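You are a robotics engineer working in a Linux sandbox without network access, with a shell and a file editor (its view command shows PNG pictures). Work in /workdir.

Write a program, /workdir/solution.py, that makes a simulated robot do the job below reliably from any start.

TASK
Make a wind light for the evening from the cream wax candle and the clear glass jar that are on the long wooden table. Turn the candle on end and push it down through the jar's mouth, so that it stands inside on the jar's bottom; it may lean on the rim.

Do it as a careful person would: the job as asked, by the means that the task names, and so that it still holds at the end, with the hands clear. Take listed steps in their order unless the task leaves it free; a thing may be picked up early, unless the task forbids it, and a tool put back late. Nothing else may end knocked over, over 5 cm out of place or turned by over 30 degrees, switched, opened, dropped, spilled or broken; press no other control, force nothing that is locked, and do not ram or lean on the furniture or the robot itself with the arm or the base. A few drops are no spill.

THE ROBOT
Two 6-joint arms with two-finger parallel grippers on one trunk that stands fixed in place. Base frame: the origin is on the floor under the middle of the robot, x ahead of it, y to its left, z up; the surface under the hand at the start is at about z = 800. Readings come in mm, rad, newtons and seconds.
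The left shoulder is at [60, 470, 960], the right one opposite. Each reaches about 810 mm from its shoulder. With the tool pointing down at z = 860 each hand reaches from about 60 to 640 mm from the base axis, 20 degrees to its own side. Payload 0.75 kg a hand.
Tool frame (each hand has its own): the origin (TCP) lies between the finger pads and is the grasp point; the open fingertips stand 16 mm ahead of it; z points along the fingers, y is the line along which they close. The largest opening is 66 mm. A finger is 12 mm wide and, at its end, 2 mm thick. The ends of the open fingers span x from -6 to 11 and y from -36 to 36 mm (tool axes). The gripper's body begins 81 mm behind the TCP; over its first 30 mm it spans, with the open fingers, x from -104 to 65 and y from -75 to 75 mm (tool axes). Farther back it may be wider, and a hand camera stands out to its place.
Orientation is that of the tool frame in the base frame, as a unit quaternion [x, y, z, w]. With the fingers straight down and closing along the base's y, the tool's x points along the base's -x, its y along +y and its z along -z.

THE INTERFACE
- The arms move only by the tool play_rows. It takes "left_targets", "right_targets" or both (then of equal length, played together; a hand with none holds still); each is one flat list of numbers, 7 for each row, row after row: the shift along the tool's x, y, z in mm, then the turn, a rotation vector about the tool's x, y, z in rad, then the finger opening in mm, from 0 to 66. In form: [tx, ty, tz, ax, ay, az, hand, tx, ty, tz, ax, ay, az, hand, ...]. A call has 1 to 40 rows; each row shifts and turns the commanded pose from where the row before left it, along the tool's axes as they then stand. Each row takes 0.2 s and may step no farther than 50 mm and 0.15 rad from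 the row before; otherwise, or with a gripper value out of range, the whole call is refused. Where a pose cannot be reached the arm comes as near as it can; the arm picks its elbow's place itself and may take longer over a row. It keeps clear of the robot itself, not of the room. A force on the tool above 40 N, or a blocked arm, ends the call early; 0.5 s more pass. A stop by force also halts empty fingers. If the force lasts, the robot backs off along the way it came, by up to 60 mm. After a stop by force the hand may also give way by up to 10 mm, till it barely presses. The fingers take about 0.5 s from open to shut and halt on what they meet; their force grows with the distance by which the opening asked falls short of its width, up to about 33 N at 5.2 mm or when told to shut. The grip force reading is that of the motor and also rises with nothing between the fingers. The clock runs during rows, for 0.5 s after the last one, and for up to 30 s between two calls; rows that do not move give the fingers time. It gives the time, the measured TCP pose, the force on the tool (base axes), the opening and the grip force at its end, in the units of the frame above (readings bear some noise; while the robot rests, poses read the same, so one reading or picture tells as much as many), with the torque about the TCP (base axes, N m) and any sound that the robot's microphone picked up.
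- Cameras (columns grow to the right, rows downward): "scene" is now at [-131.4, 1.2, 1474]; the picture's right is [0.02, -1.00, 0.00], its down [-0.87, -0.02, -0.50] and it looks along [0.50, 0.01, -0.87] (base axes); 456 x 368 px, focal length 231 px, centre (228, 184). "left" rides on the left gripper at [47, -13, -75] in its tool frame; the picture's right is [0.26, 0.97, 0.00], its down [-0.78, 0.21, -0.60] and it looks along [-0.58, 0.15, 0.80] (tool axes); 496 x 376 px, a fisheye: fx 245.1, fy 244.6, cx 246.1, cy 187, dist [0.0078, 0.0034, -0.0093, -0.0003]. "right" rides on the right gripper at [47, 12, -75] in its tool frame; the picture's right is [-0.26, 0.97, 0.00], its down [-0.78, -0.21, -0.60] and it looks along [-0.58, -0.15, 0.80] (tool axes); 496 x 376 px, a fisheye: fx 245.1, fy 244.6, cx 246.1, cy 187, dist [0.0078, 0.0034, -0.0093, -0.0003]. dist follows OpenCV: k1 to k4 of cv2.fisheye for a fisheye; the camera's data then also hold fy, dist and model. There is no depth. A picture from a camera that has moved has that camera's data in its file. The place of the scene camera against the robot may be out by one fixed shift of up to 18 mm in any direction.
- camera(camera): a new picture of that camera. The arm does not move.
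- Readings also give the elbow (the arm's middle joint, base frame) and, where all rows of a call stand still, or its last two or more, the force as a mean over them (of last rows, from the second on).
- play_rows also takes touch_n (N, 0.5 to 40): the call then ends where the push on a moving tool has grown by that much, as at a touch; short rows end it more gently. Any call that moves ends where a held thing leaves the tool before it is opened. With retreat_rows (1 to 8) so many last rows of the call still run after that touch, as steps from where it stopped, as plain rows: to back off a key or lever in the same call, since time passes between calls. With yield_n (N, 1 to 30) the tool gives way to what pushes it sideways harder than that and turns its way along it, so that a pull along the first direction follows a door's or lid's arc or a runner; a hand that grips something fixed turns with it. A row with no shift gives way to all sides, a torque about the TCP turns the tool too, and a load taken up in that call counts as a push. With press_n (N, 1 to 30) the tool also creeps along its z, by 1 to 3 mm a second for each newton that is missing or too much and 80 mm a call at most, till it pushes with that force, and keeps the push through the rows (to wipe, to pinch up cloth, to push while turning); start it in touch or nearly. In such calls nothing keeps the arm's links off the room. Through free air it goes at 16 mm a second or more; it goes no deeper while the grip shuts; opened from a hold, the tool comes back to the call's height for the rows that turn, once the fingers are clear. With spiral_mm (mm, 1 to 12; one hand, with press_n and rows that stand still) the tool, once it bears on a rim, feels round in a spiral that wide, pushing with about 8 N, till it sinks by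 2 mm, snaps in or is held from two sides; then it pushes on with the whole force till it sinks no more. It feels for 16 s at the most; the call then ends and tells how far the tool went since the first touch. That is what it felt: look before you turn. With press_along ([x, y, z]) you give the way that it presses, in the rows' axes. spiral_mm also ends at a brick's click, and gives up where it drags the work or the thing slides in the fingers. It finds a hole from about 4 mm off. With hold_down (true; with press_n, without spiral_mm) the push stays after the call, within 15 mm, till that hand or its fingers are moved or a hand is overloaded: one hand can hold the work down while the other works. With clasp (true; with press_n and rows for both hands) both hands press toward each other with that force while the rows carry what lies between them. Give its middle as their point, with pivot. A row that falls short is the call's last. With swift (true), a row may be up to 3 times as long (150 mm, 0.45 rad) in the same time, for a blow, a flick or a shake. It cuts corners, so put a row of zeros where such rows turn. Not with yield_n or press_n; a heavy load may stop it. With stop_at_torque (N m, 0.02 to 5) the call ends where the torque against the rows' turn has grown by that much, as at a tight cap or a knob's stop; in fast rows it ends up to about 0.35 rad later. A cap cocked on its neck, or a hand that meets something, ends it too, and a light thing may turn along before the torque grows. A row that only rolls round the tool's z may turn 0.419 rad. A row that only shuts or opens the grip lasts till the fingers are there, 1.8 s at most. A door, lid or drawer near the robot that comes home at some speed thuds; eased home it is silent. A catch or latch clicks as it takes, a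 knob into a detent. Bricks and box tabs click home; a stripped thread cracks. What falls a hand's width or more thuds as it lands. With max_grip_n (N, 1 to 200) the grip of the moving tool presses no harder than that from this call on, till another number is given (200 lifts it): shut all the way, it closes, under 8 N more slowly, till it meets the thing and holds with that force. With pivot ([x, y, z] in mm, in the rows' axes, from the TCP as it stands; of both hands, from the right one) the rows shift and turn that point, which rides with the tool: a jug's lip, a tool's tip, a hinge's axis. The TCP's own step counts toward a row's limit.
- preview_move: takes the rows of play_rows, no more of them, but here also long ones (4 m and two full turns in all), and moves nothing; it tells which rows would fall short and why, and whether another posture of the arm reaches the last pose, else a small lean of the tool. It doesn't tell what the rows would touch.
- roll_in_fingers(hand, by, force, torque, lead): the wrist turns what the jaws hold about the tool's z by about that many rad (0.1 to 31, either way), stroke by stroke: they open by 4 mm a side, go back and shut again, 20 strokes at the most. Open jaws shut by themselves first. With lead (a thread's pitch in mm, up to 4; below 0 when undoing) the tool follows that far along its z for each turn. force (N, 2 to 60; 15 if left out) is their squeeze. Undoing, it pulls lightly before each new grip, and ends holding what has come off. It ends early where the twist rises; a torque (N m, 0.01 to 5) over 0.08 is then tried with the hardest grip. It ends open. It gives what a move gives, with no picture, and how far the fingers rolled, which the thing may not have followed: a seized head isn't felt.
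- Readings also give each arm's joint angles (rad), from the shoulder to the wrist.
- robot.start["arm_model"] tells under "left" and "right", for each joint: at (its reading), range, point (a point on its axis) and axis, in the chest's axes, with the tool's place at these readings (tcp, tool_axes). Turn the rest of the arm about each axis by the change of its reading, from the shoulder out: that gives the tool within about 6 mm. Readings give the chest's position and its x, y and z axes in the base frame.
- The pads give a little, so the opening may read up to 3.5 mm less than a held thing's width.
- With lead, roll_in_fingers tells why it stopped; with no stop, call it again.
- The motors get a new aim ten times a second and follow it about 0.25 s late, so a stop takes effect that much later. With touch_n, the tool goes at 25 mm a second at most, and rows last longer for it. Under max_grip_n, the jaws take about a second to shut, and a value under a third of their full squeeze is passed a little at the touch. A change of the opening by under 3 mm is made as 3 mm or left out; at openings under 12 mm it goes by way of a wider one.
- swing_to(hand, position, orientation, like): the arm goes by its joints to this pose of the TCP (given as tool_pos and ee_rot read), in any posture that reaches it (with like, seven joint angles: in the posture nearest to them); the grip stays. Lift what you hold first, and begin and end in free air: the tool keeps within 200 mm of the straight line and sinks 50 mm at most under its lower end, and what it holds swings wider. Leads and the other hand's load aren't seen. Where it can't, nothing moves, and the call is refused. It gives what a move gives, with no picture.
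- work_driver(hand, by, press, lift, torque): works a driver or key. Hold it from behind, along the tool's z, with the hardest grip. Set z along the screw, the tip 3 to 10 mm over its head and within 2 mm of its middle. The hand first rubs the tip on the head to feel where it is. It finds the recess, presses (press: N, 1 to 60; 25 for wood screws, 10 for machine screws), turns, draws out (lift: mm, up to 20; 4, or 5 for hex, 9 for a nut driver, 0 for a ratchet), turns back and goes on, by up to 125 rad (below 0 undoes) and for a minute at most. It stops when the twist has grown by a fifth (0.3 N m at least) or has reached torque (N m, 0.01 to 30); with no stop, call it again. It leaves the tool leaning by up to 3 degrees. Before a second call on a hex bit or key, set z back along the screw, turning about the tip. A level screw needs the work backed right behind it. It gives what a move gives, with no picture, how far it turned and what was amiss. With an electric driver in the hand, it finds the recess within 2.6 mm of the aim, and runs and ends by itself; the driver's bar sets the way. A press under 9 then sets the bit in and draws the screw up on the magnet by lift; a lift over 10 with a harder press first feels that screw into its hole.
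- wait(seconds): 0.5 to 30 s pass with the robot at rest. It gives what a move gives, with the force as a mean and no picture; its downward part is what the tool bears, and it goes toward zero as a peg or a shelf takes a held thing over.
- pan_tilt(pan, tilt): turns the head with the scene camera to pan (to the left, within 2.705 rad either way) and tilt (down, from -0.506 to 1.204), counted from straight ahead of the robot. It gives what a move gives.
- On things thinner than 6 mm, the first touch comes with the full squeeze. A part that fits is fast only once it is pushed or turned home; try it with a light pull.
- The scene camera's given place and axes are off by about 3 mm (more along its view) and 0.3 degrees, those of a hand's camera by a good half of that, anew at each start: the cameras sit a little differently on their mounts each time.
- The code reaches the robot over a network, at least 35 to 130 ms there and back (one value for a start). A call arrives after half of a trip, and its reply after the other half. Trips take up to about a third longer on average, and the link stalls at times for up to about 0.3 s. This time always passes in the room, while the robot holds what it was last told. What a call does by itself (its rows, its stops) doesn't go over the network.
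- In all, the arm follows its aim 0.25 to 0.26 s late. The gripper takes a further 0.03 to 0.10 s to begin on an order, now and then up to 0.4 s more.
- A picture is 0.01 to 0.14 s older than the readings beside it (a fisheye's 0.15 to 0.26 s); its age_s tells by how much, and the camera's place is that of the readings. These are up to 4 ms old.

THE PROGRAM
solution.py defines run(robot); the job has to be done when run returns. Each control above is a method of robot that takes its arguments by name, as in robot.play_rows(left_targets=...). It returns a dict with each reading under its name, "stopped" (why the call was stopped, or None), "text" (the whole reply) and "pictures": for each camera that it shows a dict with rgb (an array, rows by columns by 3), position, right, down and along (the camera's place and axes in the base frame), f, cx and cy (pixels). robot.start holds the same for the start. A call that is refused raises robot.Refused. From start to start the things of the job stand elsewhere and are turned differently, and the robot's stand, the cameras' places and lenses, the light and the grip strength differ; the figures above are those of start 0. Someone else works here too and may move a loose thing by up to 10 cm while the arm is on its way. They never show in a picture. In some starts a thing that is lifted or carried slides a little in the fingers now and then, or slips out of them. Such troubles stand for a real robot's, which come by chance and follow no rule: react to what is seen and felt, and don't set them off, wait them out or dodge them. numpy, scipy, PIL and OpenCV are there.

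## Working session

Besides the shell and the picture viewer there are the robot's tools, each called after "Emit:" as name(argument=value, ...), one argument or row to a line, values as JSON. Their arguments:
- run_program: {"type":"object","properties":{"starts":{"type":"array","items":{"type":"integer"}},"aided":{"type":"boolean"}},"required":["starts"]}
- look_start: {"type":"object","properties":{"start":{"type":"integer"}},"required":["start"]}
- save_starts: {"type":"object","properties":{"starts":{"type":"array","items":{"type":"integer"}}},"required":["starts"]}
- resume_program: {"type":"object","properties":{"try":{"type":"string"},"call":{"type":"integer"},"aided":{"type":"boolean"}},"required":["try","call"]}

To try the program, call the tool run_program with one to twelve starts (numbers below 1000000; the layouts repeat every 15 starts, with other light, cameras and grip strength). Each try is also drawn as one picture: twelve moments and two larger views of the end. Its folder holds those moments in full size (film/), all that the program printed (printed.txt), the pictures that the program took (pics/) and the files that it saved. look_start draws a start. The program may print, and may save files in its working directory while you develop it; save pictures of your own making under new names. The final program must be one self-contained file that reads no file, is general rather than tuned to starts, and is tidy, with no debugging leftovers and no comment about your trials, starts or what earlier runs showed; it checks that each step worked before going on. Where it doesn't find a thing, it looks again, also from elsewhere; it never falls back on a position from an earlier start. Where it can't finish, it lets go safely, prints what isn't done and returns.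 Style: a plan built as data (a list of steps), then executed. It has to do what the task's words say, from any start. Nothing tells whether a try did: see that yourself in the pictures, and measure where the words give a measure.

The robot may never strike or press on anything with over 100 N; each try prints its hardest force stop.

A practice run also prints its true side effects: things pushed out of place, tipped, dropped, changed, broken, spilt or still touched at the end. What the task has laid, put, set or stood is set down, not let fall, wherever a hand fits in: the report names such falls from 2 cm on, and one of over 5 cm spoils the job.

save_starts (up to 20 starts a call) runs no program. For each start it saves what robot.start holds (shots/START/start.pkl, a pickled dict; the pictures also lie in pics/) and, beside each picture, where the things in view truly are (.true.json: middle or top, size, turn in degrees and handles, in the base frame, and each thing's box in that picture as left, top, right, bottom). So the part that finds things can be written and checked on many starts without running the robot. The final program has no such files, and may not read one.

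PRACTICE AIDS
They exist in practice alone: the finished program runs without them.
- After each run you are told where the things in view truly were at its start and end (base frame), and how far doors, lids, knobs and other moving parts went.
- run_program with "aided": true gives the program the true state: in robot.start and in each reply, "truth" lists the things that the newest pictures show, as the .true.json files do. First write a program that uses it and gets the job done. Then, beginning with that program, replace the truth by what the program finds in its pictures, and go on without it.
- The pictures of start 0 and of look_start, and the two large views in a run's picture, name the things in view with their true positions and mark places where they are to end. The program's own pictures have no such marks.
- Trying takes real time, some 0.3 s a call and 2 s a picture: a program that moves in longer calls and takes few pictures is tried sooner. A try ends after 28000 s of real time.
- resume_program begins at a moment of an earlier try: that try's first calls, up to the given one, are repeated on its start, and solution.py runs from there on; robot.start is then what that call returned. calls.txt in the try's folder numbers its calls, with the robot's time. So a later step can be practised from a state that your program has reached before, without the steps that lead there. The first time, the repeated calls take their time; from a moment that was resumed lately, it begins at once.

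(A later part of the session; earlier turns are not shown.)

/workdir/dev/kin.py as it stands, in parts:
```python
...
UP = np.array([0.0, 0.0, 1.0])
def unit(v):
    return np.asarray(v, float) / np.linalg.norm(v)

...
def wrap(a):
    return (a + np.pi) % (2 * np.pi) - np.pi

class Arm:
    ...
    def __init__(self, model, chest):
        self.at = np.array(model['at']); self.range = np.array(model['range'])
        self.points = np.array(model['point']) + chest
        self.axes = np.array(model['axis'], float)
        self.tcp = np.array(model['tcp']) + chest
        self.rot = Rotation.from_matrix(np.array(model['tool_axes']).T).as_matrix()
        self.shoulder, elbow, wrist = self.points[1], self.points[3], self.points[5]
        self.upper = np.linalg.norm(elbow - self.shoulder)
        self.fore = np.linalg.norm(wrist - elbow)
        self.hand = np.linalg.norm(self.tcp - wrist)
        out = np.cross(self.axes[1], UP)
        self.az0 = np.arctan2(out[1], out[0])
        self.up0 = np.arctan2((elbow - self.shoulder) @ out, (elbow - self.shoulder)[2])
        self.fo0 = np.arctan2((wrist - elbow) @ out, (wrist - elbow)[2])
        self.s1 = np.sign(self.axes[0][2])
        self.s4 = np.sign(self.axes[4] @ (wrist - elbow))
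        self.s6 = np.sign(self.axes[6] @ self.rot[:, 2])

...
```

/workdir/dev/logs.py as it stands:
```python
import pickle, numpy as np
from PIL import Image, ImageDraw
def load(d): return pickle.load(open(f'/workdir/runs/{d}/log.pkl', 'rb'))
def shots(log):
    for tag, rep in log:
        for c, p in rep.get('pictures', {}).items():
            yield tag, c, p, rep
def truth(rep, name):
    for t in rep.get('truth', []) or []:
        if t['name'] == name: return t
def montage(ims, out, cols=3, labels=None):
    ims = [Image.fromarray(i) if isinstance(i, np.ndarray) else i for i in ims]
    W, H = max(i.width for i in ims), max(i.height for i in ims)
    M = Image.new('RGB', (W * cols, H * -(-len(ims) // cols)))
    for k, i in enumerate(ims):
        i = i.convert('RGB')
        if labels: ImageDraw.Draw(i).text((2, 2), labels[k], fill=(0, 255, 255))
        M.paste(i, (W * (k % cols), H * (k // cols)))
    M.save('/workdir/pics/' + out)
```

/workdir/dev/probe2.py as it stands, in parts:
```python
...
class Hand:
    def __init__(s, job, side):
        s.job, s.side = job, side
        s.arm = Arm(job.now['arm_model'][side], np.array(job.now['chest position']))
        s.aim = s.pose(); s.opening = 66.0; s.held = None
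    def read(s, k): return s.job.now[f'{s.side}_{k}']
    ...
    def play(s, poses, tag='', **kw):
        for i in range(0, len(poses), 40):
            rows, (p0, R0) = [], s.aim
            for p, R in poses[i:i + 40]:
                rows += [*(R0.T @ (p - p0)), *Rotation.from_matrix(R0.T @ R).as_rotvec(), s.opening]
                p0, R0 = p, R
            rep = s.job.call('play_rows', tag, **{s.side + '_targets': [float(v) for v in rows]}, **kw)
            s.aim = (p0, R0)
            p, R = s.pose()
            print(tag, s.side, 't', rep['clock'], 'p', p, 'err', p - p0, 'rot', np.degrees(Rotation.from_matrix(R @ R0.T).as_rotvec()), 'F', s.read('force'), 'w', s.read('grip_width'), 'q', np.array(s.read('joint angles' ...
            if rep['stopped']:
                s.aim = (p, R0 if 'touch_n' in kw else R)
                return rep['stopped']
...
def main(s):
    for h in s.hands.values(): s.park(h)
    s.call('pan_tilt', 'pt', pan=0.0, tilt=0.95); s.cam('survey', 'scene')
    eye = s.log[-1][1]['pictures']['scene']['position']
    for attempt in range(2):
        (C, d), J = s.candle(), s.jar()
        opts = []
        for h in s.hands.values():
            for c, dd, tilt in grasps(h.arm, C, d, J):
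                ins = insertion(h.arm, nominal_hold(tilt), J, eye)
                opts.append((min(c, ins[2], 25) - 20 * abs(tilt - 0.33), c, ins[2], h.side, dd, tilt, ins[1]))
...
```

View /workdir/pics/a.png

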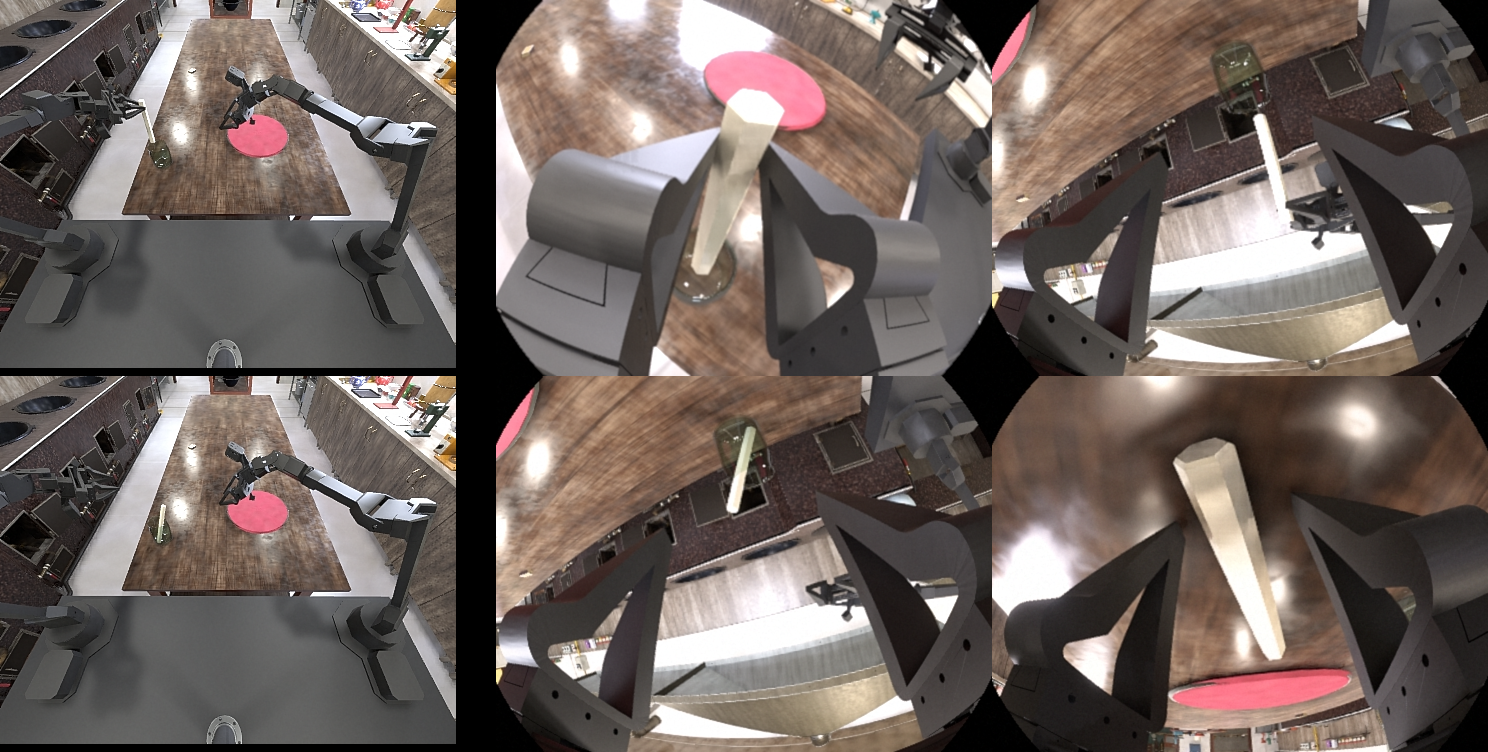

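```bash
cd /workdir; cat > dev/vis.py <<'EOF'
import cv2
from scipy import ndimage

TABLE_Z = 800.0
LENGTH, CORNER, FLAT = 180.0, 10.0, 8.66
JAR_R, JAR_H = 44.0, 116.0
RIM_Z = TABLE_Z + JAR_H

def frame(z, x):
    z = unit(z); x = unit(x - (x @ z) * z)
    return np.column_stack([x, np.cross(z, x), z])
def heading(a):
    return np.array([np.cos(a), np.sin(a), 0.0])

class View:
    def __init__(self, picture):
        self.cam = picture
        self.eye = np.array(picture['position'], float)
        self.axes = np.array([picture[k] for k in ('right', 'down', 'along')], float)
        self.rgb = picture['rgb'].astype(np.float32)
        self.light = self.rgb[..., 1:].mean(axis=2)

    def project(self, points):
        cam, local = self.cam, (points - self.eye) @ self.axes.T
        if 'dist' in cam:
            off = np.maximum(np.hypot(local[..., 0], local[..., 1]), 1e-9)
            t = np.arctan2(off, local[..., 2])
            bent = np.minimum(t, 1.3)
            scale = t * (1 + sum(k * bent ** (2 * i + 2) for i, k in enumerate(cam['dist']))) / off
        else:
            scale = 1 / np.maximum(local[..., 2], 1e-3)
        return local[..., :2] * scale[..., None] * [cam['f'], cam.get('fy', cam['f'])] + [cam['cx'] - PIX, cam['cy'] - PIX]

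    def sample(self, image, pixels):
        pixels = pixels.astype(np.float32)
        return cv2.remap(image, pixels[..., 0], pixels[..., 1], cv2.INTER_LINEAR, borderMode=cv2.BORDER_CONSTANT, borderValue=0)
PIX = 0.0

def find_bars(view, centre, reach, yaws, cell=2.5):
    """Bright bars of the candle's size on the table, best first."""
    steps = np.arange(-reach - 110, reach + 110, cell)
    n = lambda mm: int(round(mm / cell))
    best = (0, None, None)
    for yaw in yaws:
        along, across = heading(yaw), heading(yaw + np.pi / 2)
        grid = np.array([centre[0], centre[1], TABLE_Z + FLAT]) + steps[None, :, None] * along + steps[:, None, None] * across
        px = view.project(grid)
        light = np.log(view.sample(view.light, px) + 20)
        core = cv2.blur(light, (3, n(10) | 1))
        side = cv2.blur(light, (3, 3))
        ridge = np.clip(core - np.maximum(np.roll(side, n(19), 0), np.roll(side, -n(19), 0)), -0.2, 0.6)
        inside = cv2.blur(ridge, (n(LENGTH - 8) | 1, 1))
        beyond = cv2.blur(np.maximum(ridge, 0), (n(20) | 1, 1))
        score = inside - 0.3 * np.maximum(np.roll(beyond, n(LENGTH / 2 + 20), 1), np.roll(beyond, -n(LENGTH / 2 + 20), 1))
        score[np.hypot(steps[None], steps[:, None]) > reach] = 0
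        k = np.unravel_index(score.argmax(), score.shape)
        if score[k] > best[0]:
            best = (score[k], grid[k], along)
    return best

def outline(eye):
    """Points and tangents of the candle's outline from an eye, all in the candle's own axes."""
    angles = np.arange(7) * np.pi / 3
    corners = CORNER * np.column_stack([0 * angles, np.cos(angles), np.sin(angles)])
    facing = [(corners[k] + corners[k + 1]) @ eye / (2 * FLAT) > FLAT for k in range(6)]
    axis = np.array([1.0, 0, 0])
    points, tangents, parts = [], [], []
    for k in range(6):
        if facing[k] != facing[k - 1]:
            for x in np.linspace(-0.47, 0.47, 24) * LENGTH:
                points.append(corners[k] + x * axis); tangents.append(axis); parts.append(0)
        for end in (-1, 1):
            if facing[k] != (end * eye[0] > LENGTH / 2):
                for t in (0.25, 0.5, 0.75):
                    points.append(corners[k] * (1 - t) + corners[k + 1] * t + end * LENGTH / 2 * axis)
                    tangents.append(unit(corners[k + 1] - corners[k])); parts.append(end)
    return np.array(points), np.array(tangents), np.array(parts)

def fit_candle(view, centre, axes, spread, reaches=(9, 9, 6, 4, 3, 2.5), debug=None):
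    """Pull the candle's outline onto the edges. spread: how far each of the 6 pose values may stray."""
    spread = np.array(spread, float)
    def pose(x):
        return centre + axes @ x[:3], axes @ Rotation.from_rotvec(x[3:]).as_matrix()
    def pixels(x, pts):
        c, R = pose(x)
        return view.project(c + pts @ R.T)
    x = np.zeros(6)
    for reach in reaches:
        c, R = pose(x)
        pts, tangents, parts = outline(R.T @ (view.eye - c))
        px = pixels(x, pts)
        normal = (pixels(x, pts + tangents) - px)[:, ::-1] * [1, -1]
        normal /= np.linalg.norm(normal, axis=1, keepdims=True) + 1e-9
        inner = np.column_stack([np.clip(pts[:, 0], -0.48 * LENGTH, 0.48 * LENGTH), 0 * pts[:, 1:]])
        normal *= np.sign(np.sum(normal * (px - pixels(x, inner)), axis=1))[:, None]
        offsets = np.arange(-reach - 3, reach + 3.01, 0.25)
        profile = view.sample(view.light, px[:, None] + offsets[:, None] * normal[:, None])
        fall = -ndimage.gaussian_filter1d(profile, 3, axis=1, order=1)[:, 12:-12] * 4
        offsets = offsets[12:-12]
        k = (fall * np.exp(-0.5 * (offsets / reach) ** 2)).argmax(axis=1)
        strength = fall[np.arange(len(k)), k]
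        weight = np.clip(strength / 20 - 0.15, 0, 1) * (k > 0) * (k < len(offsets) - 1)
        target = np.sum(normal * px, axis=1) + offsets[k]
        for _ in range(4):
            base = np.sum(normal * pixels(x, pts), axis=1)
            J = np.column_stack([np.sum(normal * pixels(x + 1e-3 * d, pts), axis=1) - base for d in np.diag(spread)]) * 1e3
            miss = target - base
            w = weight / (1 + (miss / (0.35 * reach)) ** 2)
            x = x + spread * np.linalg.solve(J.T @ (w[:, None] * J) + np.eye(6), J.T @ (w * miss) - x / spread)
    good = (weight > 0.2) & (np.abs(miss) < 1.5)
    if debug is not None: debug.append((pixels(x, pts), good))
    return (*pose(x), [good[parts == part].mean() for part in (0, -1, 1)])
EOF
cat > dev/t1.py <<'EOF'
import sys, time; sys.path.insert(0,'/workdir/dev')
from logs import *
exec(open('/workdir/dev/kin.py').read()); exec(open('/workdir/dev/vis.py').read())
np.set_printoptions(precision=1,suppress=True,linewidth=200)
ims=[];labs=[]
for d in sys.argv[1:]:
  for tag,c,p,rep in shots(load(d)):
    if tag not in ('survey','hover','near','nearer','down'): continue
    T=truth(rep,'wax candle'); C=np.array(T['centre']); yaw=np.radians(T['yaw'])
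    v=View(p); t0=time.time()
    if c=='scene': sc,c0,a=find_bars(v,np.array([450,0]),450,np.radians(np.arange(0,180,4)),cell=3)
    else: sc,c0,a=find_bars(v,C+[20,-15,0],70,yaw+np.radians(np.arange(-24,25,3)+1))
    dbg=[]
    c1,R,q=fit_candle(v,c0,frame(UP,a),(15,15,10 if c!='scene' else .1,.07,.07 if c!='scene' else 1e-3,.1),reaches=(3,3,2,2) if c=='scene' else (12,9,6,4,3,2.5),debug=dbg)
    e=R[:,0]*np.sign(R[:,0]@heading(yaw))
    s=''
    if c!='scene':
        tp=np.array(rep[c+'_tool_pos']); tR=Rotation.from_quat(rep[c+'_ee_rot']).as_matrix()
        sg=np.sign(e@-tR[:,0]); g=c1-sg*e*58; s=f'grip err {g-(C-sg*heading(yaw)*58)} in tool {tR.T@(g-tp)}'
    print(d[4:],tag,f'{sc:.2f}','c',c1-C,f'yaw {np.degrees(wrap(np.arctan2(e[1],e[0])-yaw)):.1f} slope {np.degrees(e[2]):.1f}',np.array(q)*100,s,f'{time.time()-t0:.1f}s')
    im=Image.fromarray(p['rgb']); dr=ImageDraw.Draw(im)
    for (x,y),g in zip(*dbg[0]): dr.ellipse([x-.7,y-.7,x+.7,y+.7],fill=(0,255,0) if g else (255,0,0))
    ims.append(im); labs.append(d+' '+tag)
pickle.dump((ims,labs),open('/tmp/ims.pkl','wb'))
EOF
python3 dev/t1.py 003_start{0,1,3,8,14,7}
```

```text
start0 survey 0.60 c [-1.2 -2.  -0.3] yaw -0.3 slope 0.1 [100. 100. 100.]  0.5s
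start0 hover 0.57 c [-8.5 -4.5  2.8] yaw 1.3 slope -2.1 [ 97.9  77.8 100. ] grip err [-7.2 -4.4  4.9] in tool [-23.6  10.4 159. ] 0.0s
start0 near 0.54 c [-54.4 -15.   -3. ] yaw -1.3 slope 0.4 [ 95.8   0.  100. ] grip err [-55.7 -15.1  -3.3] in tool [11.6  1.5 66.1] 0.0s
start0 nearer 0.49 c [ 2.5  0.4 -2.9] yaw 0.9 slope -0.9 [ 91.7  75.  100. ] grip err [ 3.4  0.4 -2. ] in tool [ -0.9 -44.1  38.6] 0.1s
start0 down 0.46 c [-5.4 59.4 -1.5] yaw 0.2 slope -1.4 [85.4 11.1 44.4] grip err [-5.2 59.4 -0. ] in tool [-58.4 -40.7  35.4] 0.0s
start1 survey 0.60 c [ 10.8 -10.4  -0.3] yaw 0.6 slope -0.0 [100. 100. 100.]  0.5s
start1 hover 0.57 c [-2.   0.5  1.5] yaw -0.5 slope 5.2 [100.  100.   55.6] grip err [-1.6  0.2  6.7] in tool [-35.8   0.7 150.3] 0.0s
start1 near 0.59 c [-3.5 -1.9 -0.8] yaw -0.6 slope 3.9 [ 97.9 100.   33.3] grip err [-3.  -2.1  3.1] in tool [-5.2 -4.4 62.8] 0.0s
start1 nearer 0.59 c [-3.8 -6.2 -0.7] yaw -0.6 slope 3.4 [100.  100.   33.3] grip err [-3.3 -6.4  2.7] in tool [-8.5 -3.7 35.8] 0.0s
start1 down 0.58 c [-4.2 -4.1  0.3] yaw -0.7 slope 2.7 [100.  100.   33.3] grip err [-3.5 -4.3  3. ] in tool [-6.4 -4.9 23.9] 0.0s
start3 survey 0.60 c [ 9.  -5.4 -0.3] yaw -0.4 slope 0.0 [100. 100. 100.]  0.5s
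start3 hover 0.60 c [-4.4 -4.5  3. ] yaw -0.3 slope -2.8 [100.  100.   66.7] grip err [-4.5 -4.1  5.8] in tool [-25.3   0.7 148.2] 0.0s
start3 near 0.54 c [ 3.7 -2.3 -1.2] yaw -0.9 slope -2.8 [ 83.3  55.6 100. ] grip err [ 3.3 -1.5  1.7] in tool [-5.1 -3.1 61.1] 0.0s
start3 nearer 0.59 c [ 4.  -2.  -0.3] yaw -0.7 slope -2.2 [ 85.4  44.4 100. ] grip err [ 3.7 -1.3  1.8] in tool [ 0.3 -2.8 33.6] 0.0s
start3 down 0.46 c [-19.6 -12.9   3.6] yaw -0.1 slope 1.1 [ 77.1  33.3 100. ] grip err [-19.6 -12.8   2.5] in tool [25.9 -2.7  0.5] 0.0s
start8 survey 0.60 c [-0.9 -0.5 -0.3] yaw -0.0 slope -0.0 [100. 100. 100.]  0.5s
start8 hover 0.59 c [  3.8 -16.7  -3.8] yaw 2.1 slope -4.9 [100. 100. 100.] grip err [  5.7 -17.6   1.1] in tool [-12.2 -12.7 162.6] 0.0s
start8 near 0.59 c [ 3.2 -9.4 -6.4] yaw 2.5 slope -4.1 [100. 100. 100.] grip err [  5.4 -10.6  -2.2] in tool [  5.1 -10.8  67. ] 0.0s
start8 nearer 0.59 c [ 2.8 -8.  -6.5] yaw 2.7 slope -3.5 [100. 100. 100.] grip err [ 5.1 -9.2 -3. ] in tool [  7.  -10.7  40.8] 0.0s
start8 down 0.59 c [ 1.8 -7.  -6. ] yaw 2.8 slope -3.4 [100. 100. 100.] grip err [ 4.2 -8.4 -2.6] in tool [ 2.9 -8.3 21.5] 0.0s
start14 survey 0.59 c [ 4.9 10.2 -0.3] yaw 0.1 slope -0.0 [100. 100. 100.]  0.5s
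start14 hover 0.58 c [ 0.1 -1.   9.2] yaw 1.5 slope -2.4 [100. 100. 100.] grip err [-1.4 -0.6 11.6] in tool [-29.1  -1.  143.2] 0.0s
start14 near 0.58 c [-36.9 -21.1   1.9] yaw 2.4 slope -1.9 [100.   44.4 100. ] grip err [-39.3 -20.5   3.8] in tool [-10.5   2.5  55.5] 0.0s
start14 nearer 0.57 c [ 6.3 -2.6  1.4] yaw 1.9 slope -0.5 [100. 100. 100.] grip err [ 4.5 -2.1  1.9] in tool [ 7.7 15.1 33.4] 0.0s
start14 down 0.58 c [ 3.5 -2.8  5.2] yaw 1.9 slope -0.1 [100. 100. 100.] grip err [ 1.6 -2.3  5.3] in tool [ 4.5 11.4 20.5] 0.0s
start7 survey 0.60 c [ 1.1  8.6 -0.3] yaw -0.0 slope 0.0 [100. 100. 100.]  0.4s
start7 hover 0.59 c [  1.5 -14.9  -6.3] yaw 4.4 slope 7.0 [100. 100. 100.] grip err [  5.8 -16.1   0.8] in tool [-13.3  -7.9 160.2] 0.0s
start7 near 0.59 c [-4.8  0.8 -6.6] yaw 6.2 slope 4.9 [100. 100. 100.] grip err [ 1.2 -1.1 -1.7] in tool [-1.9 -2.2 65.7] 0.0s
start7 nearer 0.60 c [-11.1  23.   -3.9] yaw 6.5 slope 4.2 [ 95.8 100.  100. ] grip err [-4.9 20.9  0.4] in tool [ 19.  -29.6  32.1] 0.0s
start7 down 0.34 c [15.1 24.3 -5.6] yaw 8.4 slope 2.0 [62.5 88.9 11.1] grip err [23.3 21.9 -3.6] in tool [ 34.9 -86.3   3. ] 0.0s
start7 survey 0.54 c [ 1.8  7.6 -0.3] yaw -0.8 slope 0.0 [100. 100. 100.]  0.5s
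start7 hover 0.55 c [-15.9 -14.5  -6.7] yaw 5.7 slope -2.7 [ 83.3  33.3 100. ] grip err [-10.4 -16.2  -9.4] in tool [ -3.7   5.1 166.1] 0.0s
start7 near 0.53 c [-15.2   2.   -9.1] yaw 6.5 slope 2.5 [ 93.8  22.2 100. ] grip err [-8.9  0.  -6.6] in tool [ 4.3  4.6 66.6] 0.0s
start7 nearer 0.53 c [-15.5   4.6 -12.8] yaw 6.4 slope 5.2 [100. 100. 100.] grip err [-9.3  2.9 -7.6] in tool [ 1.2  7.3 40. ] 0.1s
start7 down 0.54 c [-14.   19.4 -11.2] yaw 6.7 slope 5.6 [100.  100.   33.3] grip err [-7.5 17.6 -5.5] in tool [-11.2  12.9  15.4] 0.0s
start7 survey 0.59 c [-0.5  9.8 -0.3] yaw -0.3 slope 0.0 [100. 100. 100.]  0.5s
start7 hover 0.58 c [  0.6 -11.6   7.4] yaw 1.7 slope -0.5 [100. 100. 100.] grip err [ -1.  -12.3   7.9] in tool [-58.6 -30.5 160.3] 0.0s
start7 near 0.56 c [ 3.5 -7.   3.4] yaw 3.5 slope -1.6 [100.   44.4 100. ] grip err [ 0.3 -8.5  5. ] in tool [-8.4 -0.8 56.5] 0.1s
start7 nearer 0.43 c [ 7.1 -8.5  0.5] yaw 3.5 slope -1.3 [100.   33.3 100. ] grip err [  3.8 -10.    1.7] in tool [-15.8   1.   33.7] 0.0s
start7 down 0.40 c [ 19.7 -32.7   1. ] yaw 4.0 slope -3.2 [100.   11.1  88.9] grip err [ 16.  -34.5   4.3] in tool [-40.    3.3  23.6] 0.0s
```

```bash
cd /workdir; python3 -c "
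import sys; sys.path.insert(0,'dev')
from logs import *
ims,labs=pickle.load(open('/tmp/ims.pkl','rb'))
k=[4,8,13,14,29,31,37,38,39]
montage([ims[i] for i in k],'a.png',3,[labs[i] for i in k])"
```

```text
(no output)
```

View /workdir/pics/a.png

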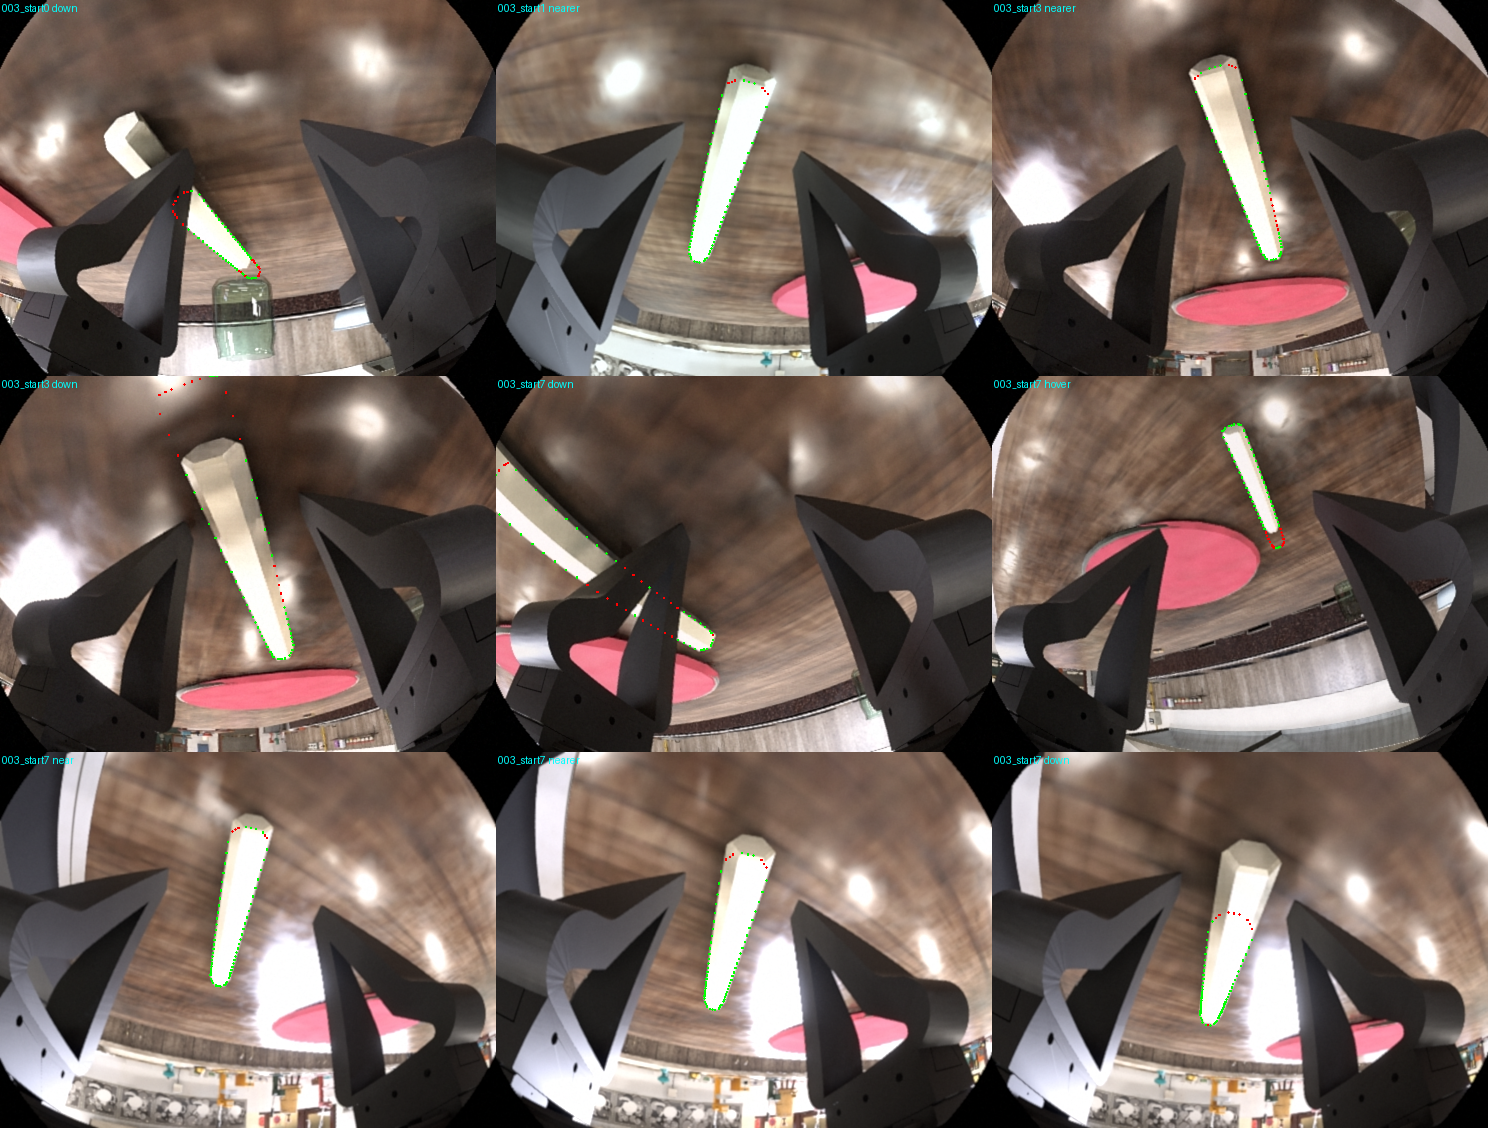

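```bash
cd /workdir; python3 - <<'EOF'
src=open('dev/vis.py').read()
src=src[:src.index('def fit_candle')]
src+='''
def outline_in_picture(view, centre, axes):
    """The outline's points (own axes), their pixels, outward normals and parts (0 sides, -1 and 1 ends)."""
    points, tangents, parts = outline(axes.T @ (view.eye - centre))
    see = lambda local: view.project(centre + local @ axes.T)
    pixels = see(points)
    normals = (see(points + tangents) - pixels)[:, ::-1] * [1, -1]
    normals /= np.linalg.norm(normals, axis=1, keepdims=True) + 1e-9
    core = np.clip(points, -0.48 * LENGTH, 0.48 * LENGTH) * [1, 0, 0]
    normals *= np.sign(np.sum(normals * (pixels - see(core)), axis=1))[:, None]
    return points, pixels, normals, parts

def edge_strength(view, pixels, normals):
    """0 to 1: how clearly the picture gets darker along the normals."""
    inner, outer = (view.sample(view.light, pixels + s * normals) for s in (-1.3, 1.3))
    return np.clip(np.log((inner + 15) / (outer + 15)) / 0.25, 0, 1) * (outer > 3)

def find_ends(view, centre, axes, reach):
    """Slide each end's outline along the axis to where it is seen; place the candle between the two."""
    points, _, normals, parts = outline_in_picture(view, centre, axes)
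    slides, ends = np.arange(-reach, reach, 0.5), []
    for end in (-1, 1):
        rim = centre + points[parts == end] @ axes.T
        pixels = view.project(rim + slides[:, None, None] * axes[:, 0])
        score = ndimage.gaussian_filter1d(edge_strength(view, pixels, normals[parts == end]).mean(axis=1), 1.5)
        ends.append(end * LENGTH / 2 + slides[np.argmax(score - 0.1 * np.abs(slides) / reach)])
    return view.eye + (centre + np.mean(ends) * axes[:, 0] - view.eye) * LENGTH / (ends[1] - ends[0])

def fit_candle(view, centre, axes, spread, side_reaches=(12, 8, 4), end_reach=30, debug=None):
    spread = np.array(spread, float)
    def pose(x):
        return centre + axes @ x[:3], axes @ Rotation.from_rotvec(x[3:]).as_matrix()
    def pull(x, reach, ends):
        points, pixels, normals, parts = outline_in_picture(view, *pose(x))
        def place(x):
            c, R = pose(x)
            return np.sum(normals * view.project(c + points @ R.T), axis=1)
        offsets = np.arange(-reach - 3, reach + 3.01, 0.25)
        profile = np.sqrt(view.sample(view.light, pixels[:, None] + offsets[:, None] * normals[:, None]))
        fall, offsets = -ndimage.gaussian_filter1d(profile, 3, axis=1, order=1)[:, 12:-12], offsets[12:-12]
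        found = offsets[np.argmax(fall * np.exp(-0.5 * (offsets / reach) ** 2), axis=1)]
        weight = edge_strength(view, (pixels + found[:, None] * normals)[None], normals)[0]
        weight *= (np.abs(found) < reach) * (ends | (parts == 0))
        target = place(x) + found
        for _ in range(4):
            miss = target - place(x)
            slopes = np.column_stack([place(x + 1e-3 * d) - place(x) for d in np.diag(spread)]) * 1e3
            trust = weight / (1 + (miss / (0.35 * reach)) ** 2)
            x = x + spread * np.linalg.solve(slopes.T @ (trust[:, None] * slopes) + np.eye(6), slopes.T @ (trust * miss) - x / spread)
        good = (weight > 0.3) & (np.abs(target - place(x)) < 1.5)
        if debug is not None: debug[:] = [(pixels, good)]
        return x, [good[parts == part].mean() for part in (0, -1, 1)]
    x = np.zeros(6)
    for reach in side_reaches:
        x, _ = pull(x, reach, False)
    x[:3] = axes.T @ (find_ends(view, *pose(x), end_reach) - centre)
    for reach in (3, 3, 2.5):
        x, seen = pull(x, reach, True)
    return (*pose(x), seen)
'''
open('dev/vis.py','w').write(src)
t=open('dev/t1.py').read()
t=t.replace("reaches=(3,3,2,2) if c=='scene' else (12,9,6,4,3,2.5)","side_reaches=(3,) if c=='scene' else (12,8,4), end_reach=35")
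t=t.replace("print(d[4:],tag,","if min(q)<0.9: print(len(ims),d[4:],tag,")
open('dev/t1.py','w').write(t)
EOF
python3 dev/t1.py 003_start{0,1,3,8,14,7}
```

```text
1 start0 hover 0.57 c [-8.5 -6.1  4.8] yaw 1.3 slope -2.6 [ 97.9  77.8 100. ] grip err [-7.2 -6.   7.4] in tool [-23.   10.5 156.1] 0.1s
3 start0 nearer 0.49 c [ 1.8 -0.6 -1.9] yaw 0.7 slope -1.2 [ 91.7  75.  100. ] grip err [ 2.5 -0.5 -0.7] in tool [ -0.5 -43.1  37. ] 0.1s
4 start0 down 0.46 c [-6.3 72.  -1.8] yaw -0.8 slope -2.9 [87.5 55.6 55.6] grip err [-7.1 72.1  1.1] in tool [-70.8 -39.7  38.7] 0.1s
6 start1 hover 0.57 c [-1.8  2.3  4.2] yaw -0.4 slope 5.7 [100.  100.   55.6] grip err [-1.5  2.  10.1] in tool [-34.8   0.4 146.7] 0.1s
7 start1 near 0.59 c [-2.5  3.4  0.8] yaw -0.7 slope 3.0 [ 95.8 100.   88.9] grip err [-1.8  3.2  3.8] in tool [-0.  -4.3 61. ] 0.1s
8 start1 nearer 0.59 c [-2.3  1.9  1.1] yaw -0.7 slope 2.3 [100.  100.   88.9] grip err [-1.6  1.7  3.4] in tool [-0.6 -3.6 33.5] 0.1s
11 start3 hover 0.60 c [-5.1 -4.2 12.8] yaw 0.1 slope 4.1 [ 95.8 100.   66.7] grip err [-5.  -4.2  8.7] in tool [-25.5   0.8 145.3] 0.1s
12 start3 near 0.54 c [-1.5 -4.4  1.4] yaw -0.7 slope -2.3 [ 83.3 100.  100. ] grip err [-1.8 -3.7  3.7] in tool [-0.  -2.9 57.9] 0.0s
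13 start3 nearer 0.59 c [-1.  -4.2  1.3] yaw -0.6 slope -1.6 [ 85.4 100.  100. ] grip err [-1.3 -3.6  2.9] in tool [ 5.3 -2.7 31.4] 0.0s
29 start7 down 0.34 c [14.  22.7 -5. ] yaw 8.7 slope 1.7 [60.4 88.9  0. ] grip err [22.5 20.2 -3.2] in tool [ 36.7 -86.2   2.2] 0.1s
39 start7 down 0.40 c [ 19.1 -31.6   1.5] yaw 4.0 slope -3.1 [100.   11.1  77.8] grip err [ 15.4 -33.3   4.7] in tool [-38.9   3.1  22.8] 0.1s
```

```bash
cd /workdir; cat > dev/t2.py <<'EOF'
import sys, time; sys.path.insert(0,'/workdir/dev')
from logs import *
exec(open('/workdir/dev/kin.py').read()); exec(open('/workdir/dev/vis.py').read())
def green(rgb):
    L=np.log(cv2.GaussianBlur(rgb.astype(np.float32),(0,0),1.0)+8)
    return L[...,1]-0.5*(L[...,0]+L[...,2]), L[...,0]-L[...,1]
ims=[]
P=[p for d in ('003_start1','003_start8') for t,c,p,r in shots(load(d)) if t=='survey']
P+=[p for t,c,p,r in shots(load('003_start7')) if t=='above' and c!='scene']
for p in P:
    g,rg=green(p['rgb'])
    ims+=[p['rgb'],np.clip(128+g*600,0,255).astype(np.uint8),np.clip(200-rg*400,0,255).astype(np.uint8)]
montage([Image.fromarray(i).resize((i.shape[1]*4//5,i.shape[0]*4//5)) for i in ims],'a.png',3)
EOF
python3 dev/t2.py
```

```text
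(no output)
```

View /workdir/pics/a.png

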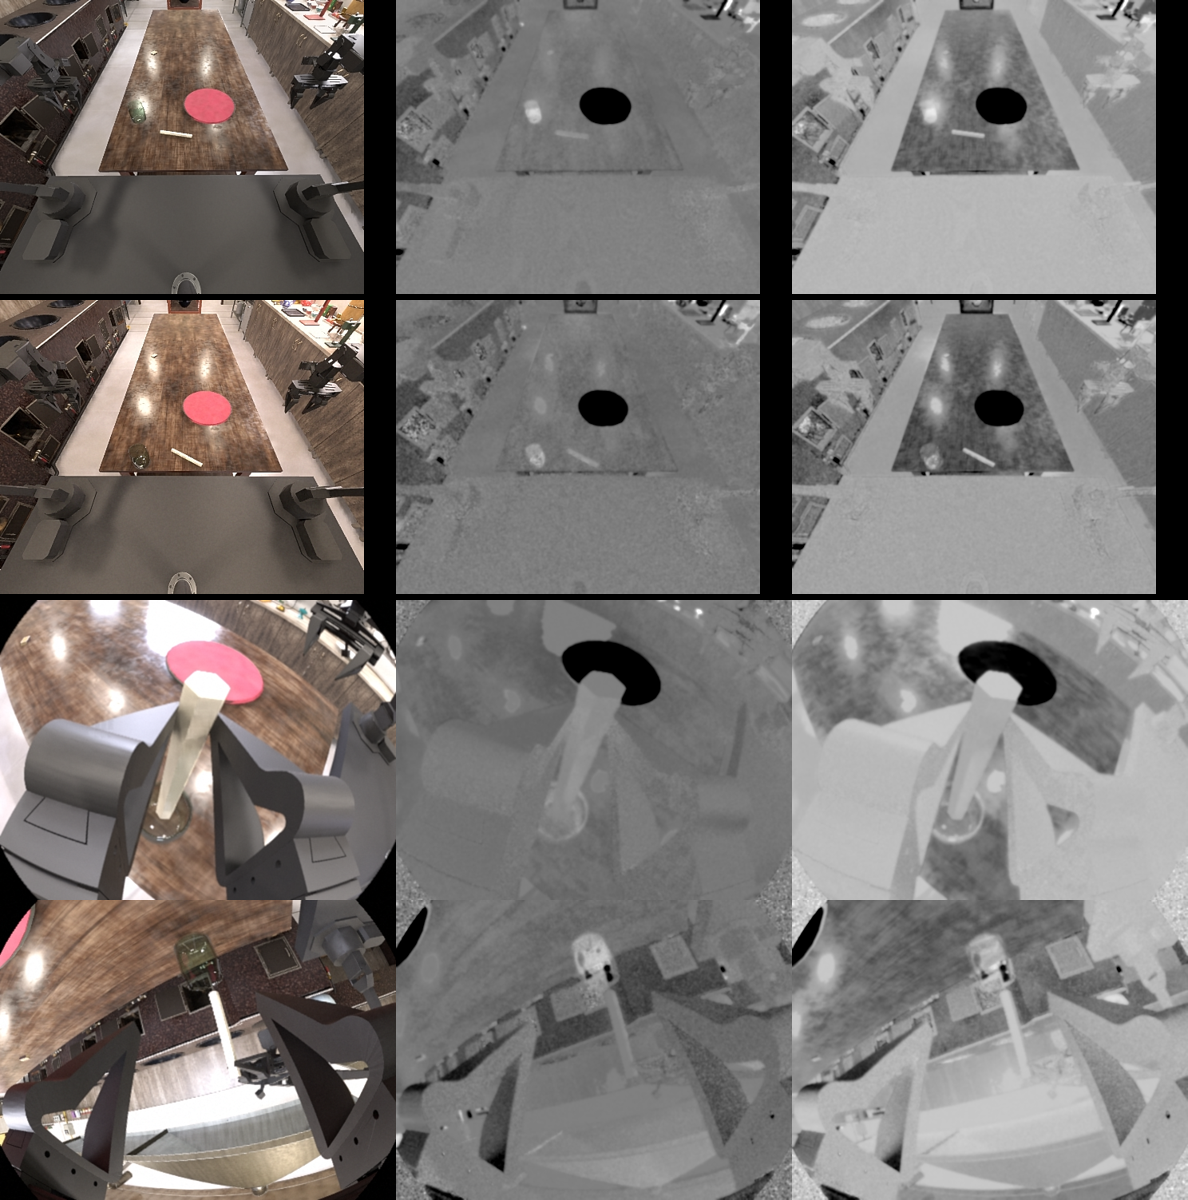

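```bash
cd /workdir; cat > dev/src.py <<'EOF'
"""Make a wind light: pick up the candle, turn it on end and stand it in the glass jar.

Each round looks at the table, builds a plan as a list of steps and executes it. A step whose
check fails raises Setback; the arms then draw back and the next round plans afresh.
Lengths are in mm and angles in rad.
"""
from collections import namedtuple
from itertools import product

import cv2
import numpy as np
from scipy import ndimage
from scipy.spatial.transform import Rotation

UP = np.array([0.0, 0.0, 1.0])
TABLE_Z = 800.0
LENGTH, CORNER, FLAT = 180.0, 10.0, 8.66   # six-sided candle: length, axis to corner, axis to face
JAR_RADIUS, MOUTH_RADIUS, JAR_HEIGHT, JAR_FLOOR = 44.0, 39.0, 116.0, 6.0
RIM_Z = TABLE_Z + JAR_HEIGHT

SIDES = {"left": 1, "right": -1}
OPEN, AJAR = 66.0, 46.0                    # finger openings
INSET = 32.0                               # from the candle's top end to the grip
PAD_AHEAD = 9.0                            # from the TCP to the held candle's axis
TILTS = np.radians([14, 21, 7, 28])        # leans of the hand along the candle, best first
HEAD_POSES = [(0.0, 0.95), (0.45, 0.8), (-0.45, 1.1)]
ROUNDS = 10


class Setback(Exception):
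    """A step's check failed."""


# ---------------------------------------------------------------- geometry

def unit(v):
    return v / np.linalg.norm(v, axis=-1, keepdims=True)


def heading(azimuth):
    return np.stack([np.cos(azimuth), np.sin(azimuth), np.zeros_like(azimuth)], axis=-1)


def azimuth(v):
    return np.arctan2(v[1], v[0])


def wrap(angle):
    return (angle + np.pi) % (2 * np.pi) - np.pi


def turn(rotvec):
    return Rotation.from_rotvec(rotvec).as_matrix()


def turn_between(a, b):
    """The rotation vector from axes a to axes b, in a."""
    return Rotation.from_matrix(a.T @ b).as_rotvec()


def frame(z, x):
    """Axes with the given z and an x as near to the given one as it can be."""
    z = unit(z)
    x = unit(x - (x @ z) * z)
    return np.column_stack([x, np.cross(z, x), z])


def grid(*values):
    return np.stack(np.meshgrid(*values, indexing="ij"), axis=-1).reshape(-1, len(values)).astype(float)


def span(half, step):
    return np.arange(-round(half / step), round(half / step) + 1) * step


def level(v):
    return v * [1, 1, 0]


class Pose(namedtuple("Pose", "at axes")):
    """A place and its axes (columns). A candle's x runs from its top end to its foot."""

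    def place(self, points):
        return self.at + points @ self.axes.T

    def carrying(self, local):
        return Pose(self.place(local.at), self.axes @ local.axes)

    def inverse(self):
        return Pose(-self.at @ self.axes, self.axes.T)

    def shifted(self, by):
        return Pose(self.at + by, self.axes)

    def backed(self, distance):
        return self.shifted(-distance * self.axes[:, 2])


def candle_pose(centre, along, up=UP):
    return Pose(centre, frame(along, np.cross(up, along))[:, [2, 0, 1]])


def foot(candle):
    return candle.at + LENGTH / 2 * candle.axes[:, 0]


SPINE = grid(span(LENGTH / 2, 15), [0], [0])
HAND_HULL = np.vstack([grid([-6, 11], [-36, 36], [16]), grid([-15, 15], [-48, 48], [-15]),
                       grid([-25, 25], [-68, -35, 35, 68], [-45]),
                       grid(np.linspace(-104, 65, 8), span(75, 25), [-81, -111])])


def jar_gap(points, jar):
    """The least distance between the points and the jar."""
    beside = np.linalg.norm(level(points - jar), axis=1) - JAR_RADIUS
    return np.hypot(np.maximum(beside, 0), np.maximum(points[:, 2] - RIM_Z, 0)).min()


class Arm:
    """Kinematics of an arm: a base turn, two pitching links and a three-joint wrist."""

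    def __init__(self, model, chest):
        self.reading, self.range = np.array(model["at"]), np.array(model["range"])
        self.points, self.axes = np.array(model["point"]) + chest, np.array(model["axis"], float)
        self.tool = Pose(np.array(model["tcp"]) + chest,
                         Rotation.from_matrix(np.array(model["tool_axes"]).T).as_matrix())
        self.shoulder, elbow, wrist = self.points[[1, 3, 5]]
        upper, fore = elbow - self.shoulder, wrist - elbow
        self.upper, self.fore, self.hand = np.linalg.norm([upper, fore, self.tool.at - wrist], axis=1)
        out = np.cross(self.axes[1], UP)
        self.angles = azimuth(out), np.arctan2(upper @ out, upper[2]), np.arctan2(fore @ out, fore[2])
        self.senses = np.sign([self.axes[0, 2], self.axes[4] @ fore, self.axes[6] @ self.tool.axes[:, 2]])

    def forward(self, joints):
        at, axes = self.tool
        for i in (6, 5, 4, 3, 1, 0):
            swing = turn(unit(self.axes[i]) * (joints[i] - self.reading[i]))
            at, axes = self.points[i] + swing @ (at - self.points[i]), swing @ axes
        return Pose(at, axes)

    def joints(self, pose):
        """Joint angles for a pose, elbow up and wrist bent forward; None where it is out of reach."""
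        to_wrist = pose.backed(self.hand).at - self.shoulder
        far = np.linalg.norm(to_wrist)
        if not abs(self.upper - self.fore) < far < self.upper + self.fore:
            return None
        base, lean = azimuth(to_wrist), np.arccos(to_wrist[2] / far)
        upper = lean - np.arccos((self.upper ** 2 + far ** 2 - self.fore ** 2) / (2 * self.upper * far))
        fore = lean + np.arccos((self.fore ** 2 + far ** 2 - self.upper ** 2) / (2 * self.fore * far))
        wrist = (turn(UP * base) @ turn([0, fore, 0])).T @ pose.axes
        base, upper, fore = wrap(np.subtract((base, upper, fore), self.angles))
        return np.array([self.reading[0] + self.senses[0] * base, self.reading[1] + upper, 0.0,
                         self.reading[3] + fore - upper, self.senses[1] * azimuth(wrist[:, 2]),
                         np.arccos(np.clip(wrist[2, 2], -1, 1)),
                         self.senses[2] * np.arctan2(wrist[2, 1], -wrist[2, 0])])

    def ease(self, *poses):
        """Room to spare (about mm) from full stretch, joint limits and a straight wrist; below 0 is too little."""
        spare = []
        for pose in poses:
            joints = self.joints(pose)
            if joints is None:
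                return -100.0
            slack = self.upper + self.fore - np.linalg.norm(pose.backed(self.hand).at - self.shoulder)
            limits = np.delete(np.minimum(joints - self.range[:, 0], self.range[:, 1] - joints), 2)
            spare += [slack - 12, 100 * (joints[5] - 0.3), 100 * (limits.min() - 0.12)]
        return min(spare)


# ---------------------------------------------------------------- seeing

class View:
    """A picture with its camera, as brightness and as two colour ratios."""

    def __init__(self, picture):
        self.lens = picture
        self.eye = np.array(picture["position"], float)
        self.axes = np.array([picture[name] for name in ("right", "down", "along")], float)
        rgb = picture["rgb"].astype(np.float32)
        self.light = rgb[..., 1:].mean(axis=2)
        red, green, blue = np.log(cv2.GaussianBlur(rgb, (0, 0), 0.8) + 8).transpose(2, 0, 1)
        self.red = red - green
        self.green = green - (red + blue) / 2   # wood and glare are alike in this; the glass stands out

    def project(self, points):
        lens, local = self.lens, (points - self.eye) @ self.axes.T
        if "dist" in lens:
            off_axis = np.maximum(np.hypot(local[..., 0], local[..., 1]), 1e-9)
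            angle = np.arctan2(off_axis, local[..., 2])
            scale = angle * np.polyval([*lens["dist"][::-1], 1], np.minimum(angle, 1.3) ** 2) / off_axis
        else:
            scale = 1 / np.maximum(local[..., 2], 1e-3)
        return local[..., :2] * scale[..., None] * [lens["f"], lens.get("fy", lens["f"])] + [lens["cx"], lens["cy"]]

    @staticmethod
    def sample(image, pixels):
        return ndimage.map_coordinates(image, [pixels[..., 1], pixels[..., 0]], order=1)

    def at(self, image, points):
        return self.sample(image, self.project(points))

    def across(self, point):
        """Two directions square to the line of sight to a point: a level one and an upward one."""
        sight = unit(point - self.eye)
        side = unit(np.cross(sight, UP))
        return np.array([side, np.cross(side, sight)])


def bar_scores(view, centres, directions):
    """How much each candidate looks like a bright bar as long and as wide as the candle."""
    stations = np.r_[-LENGTH / 2 - 16, span(LENGTH / 2 - 10, 16), LENGTH / 2 + 16]
    spine = centres[:, None] + directions[:, None] * stations[:, None]
    side = unit(np.cross(directions, centres - view.eye))[:, None]
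    core, one, other = (np.log(view.at(view.light, spine + side * off) + 20) for off in (0, -16, 16))
    ridge = np.clip(core - np.maximum(one, other), -0.2, 0.6) + 0.05 * np.clip(2 * core - one - other, 0, 2)
    return ridge[:, 1:-1].mean(axis=1) - 0.3 * np.maximum(ridge[:, [0, -1]], 0).max(axis=1)


def outline(view, candle):
    """The candle's outline: points in its own axes, their pixels, outward normals and parts (0 sides, ±1 ends)."""
    eye = candle.inverse().place(view.eye)
    corners = CORNER * heading(np.arange(7) * np.pi / 3)[:, [2, 0, 1]]
    facing = unit(corners[:-1] + corners[1:]) @ eye > FLAT
    axis = np.array([LENGTH / 2, 0, 0])
    marks = []
    for k in range(6):
        if facing[k] != facing[k - 1]:
            marks += [(corners[k] + t * axis, axis, 0) for t in np.linspace(-0.94, 0.94, 24)]
        edge = corners[k + 1] - corners[k]
        for end in (-1, 1):
            if facing[k] != (end * eye[0] > LENGTH / 2):
                marks += [(corners[k] + t * edge + end * axis, edge, end) for t in (0.25, 0.5, 0.75)]
    points, tangents, parts = map(np.array, zip(*marks))
    pixels = view.project(candle.place(points))
    normals = unit((view.project(candle.place(points + unit(tangents))) - pixels)[:, ::-1] * [1, -1] + 1e-9)
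    core = view.project(candle.place(points * [0.96, 0, 0]))
    return points, pixels, normals * np.sign(np.sum(normals * (pixels - core), axis=1))[:, None], parts


def edge_strength(view, pixels, normals):
    """From 0 to 1: how clearly the picture gets darker along the normals."""
    inner, outer = (view.sample(view.light, pixels + step * normals) for step in (-1.3, 1.3))
    return np.clip(np.log((inner + 15) / (outer + 15)) / 0.25, 0, 1) * (outer > 3)


def fit_candle(view, guess, spread):
    """Pull the candle's outline onto the picture's edges.

    spread says how far the guess may be off along and about its own axes. Gives the pose and
    the share of the outline that lies on an edge, for the sides, the top end and the foot.
    """
    spread = np.array(spread, float)

    def pose(x):
        return guess.carrying(Pose(x[:3], turn(x[3:])))

    def pull(x, reach, with_ends):
        points, pixels, normals, parts = outline(view, pose(x))

        def outward(x):
            return np.sum(normals * view.project(pose(x).place(points)), axis=1)

        offsets = span(reach + 3, 0.25)
        profile = np.sqrt(view.sample(view.light, pixels[:, None] + offsets[:, None] * normals[:, None]))
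        fall, offsets = -ndimage.gaussian_filter1d(profile, 3, axis=1, order=1)[:, 12:-12], offsets[12:-12]
        found = offsets[np.argmax(fall * np.exp(-0.5 * (offsets / reach) ** 2), axis=1)]
        weight = edge_strength(view, pixels + found[:, None] * normals, normals)
        weight *= (np.abs(found) < offsets[-1]) & (with_ends | (parts == 0))
        edges = outward(x) + found
        for _ in range(4):
            now = outward(x)
            slopes = np.column_stack([outward(x + 1e-3 * step) - now for step in np.diag(spread)]) * 1e3
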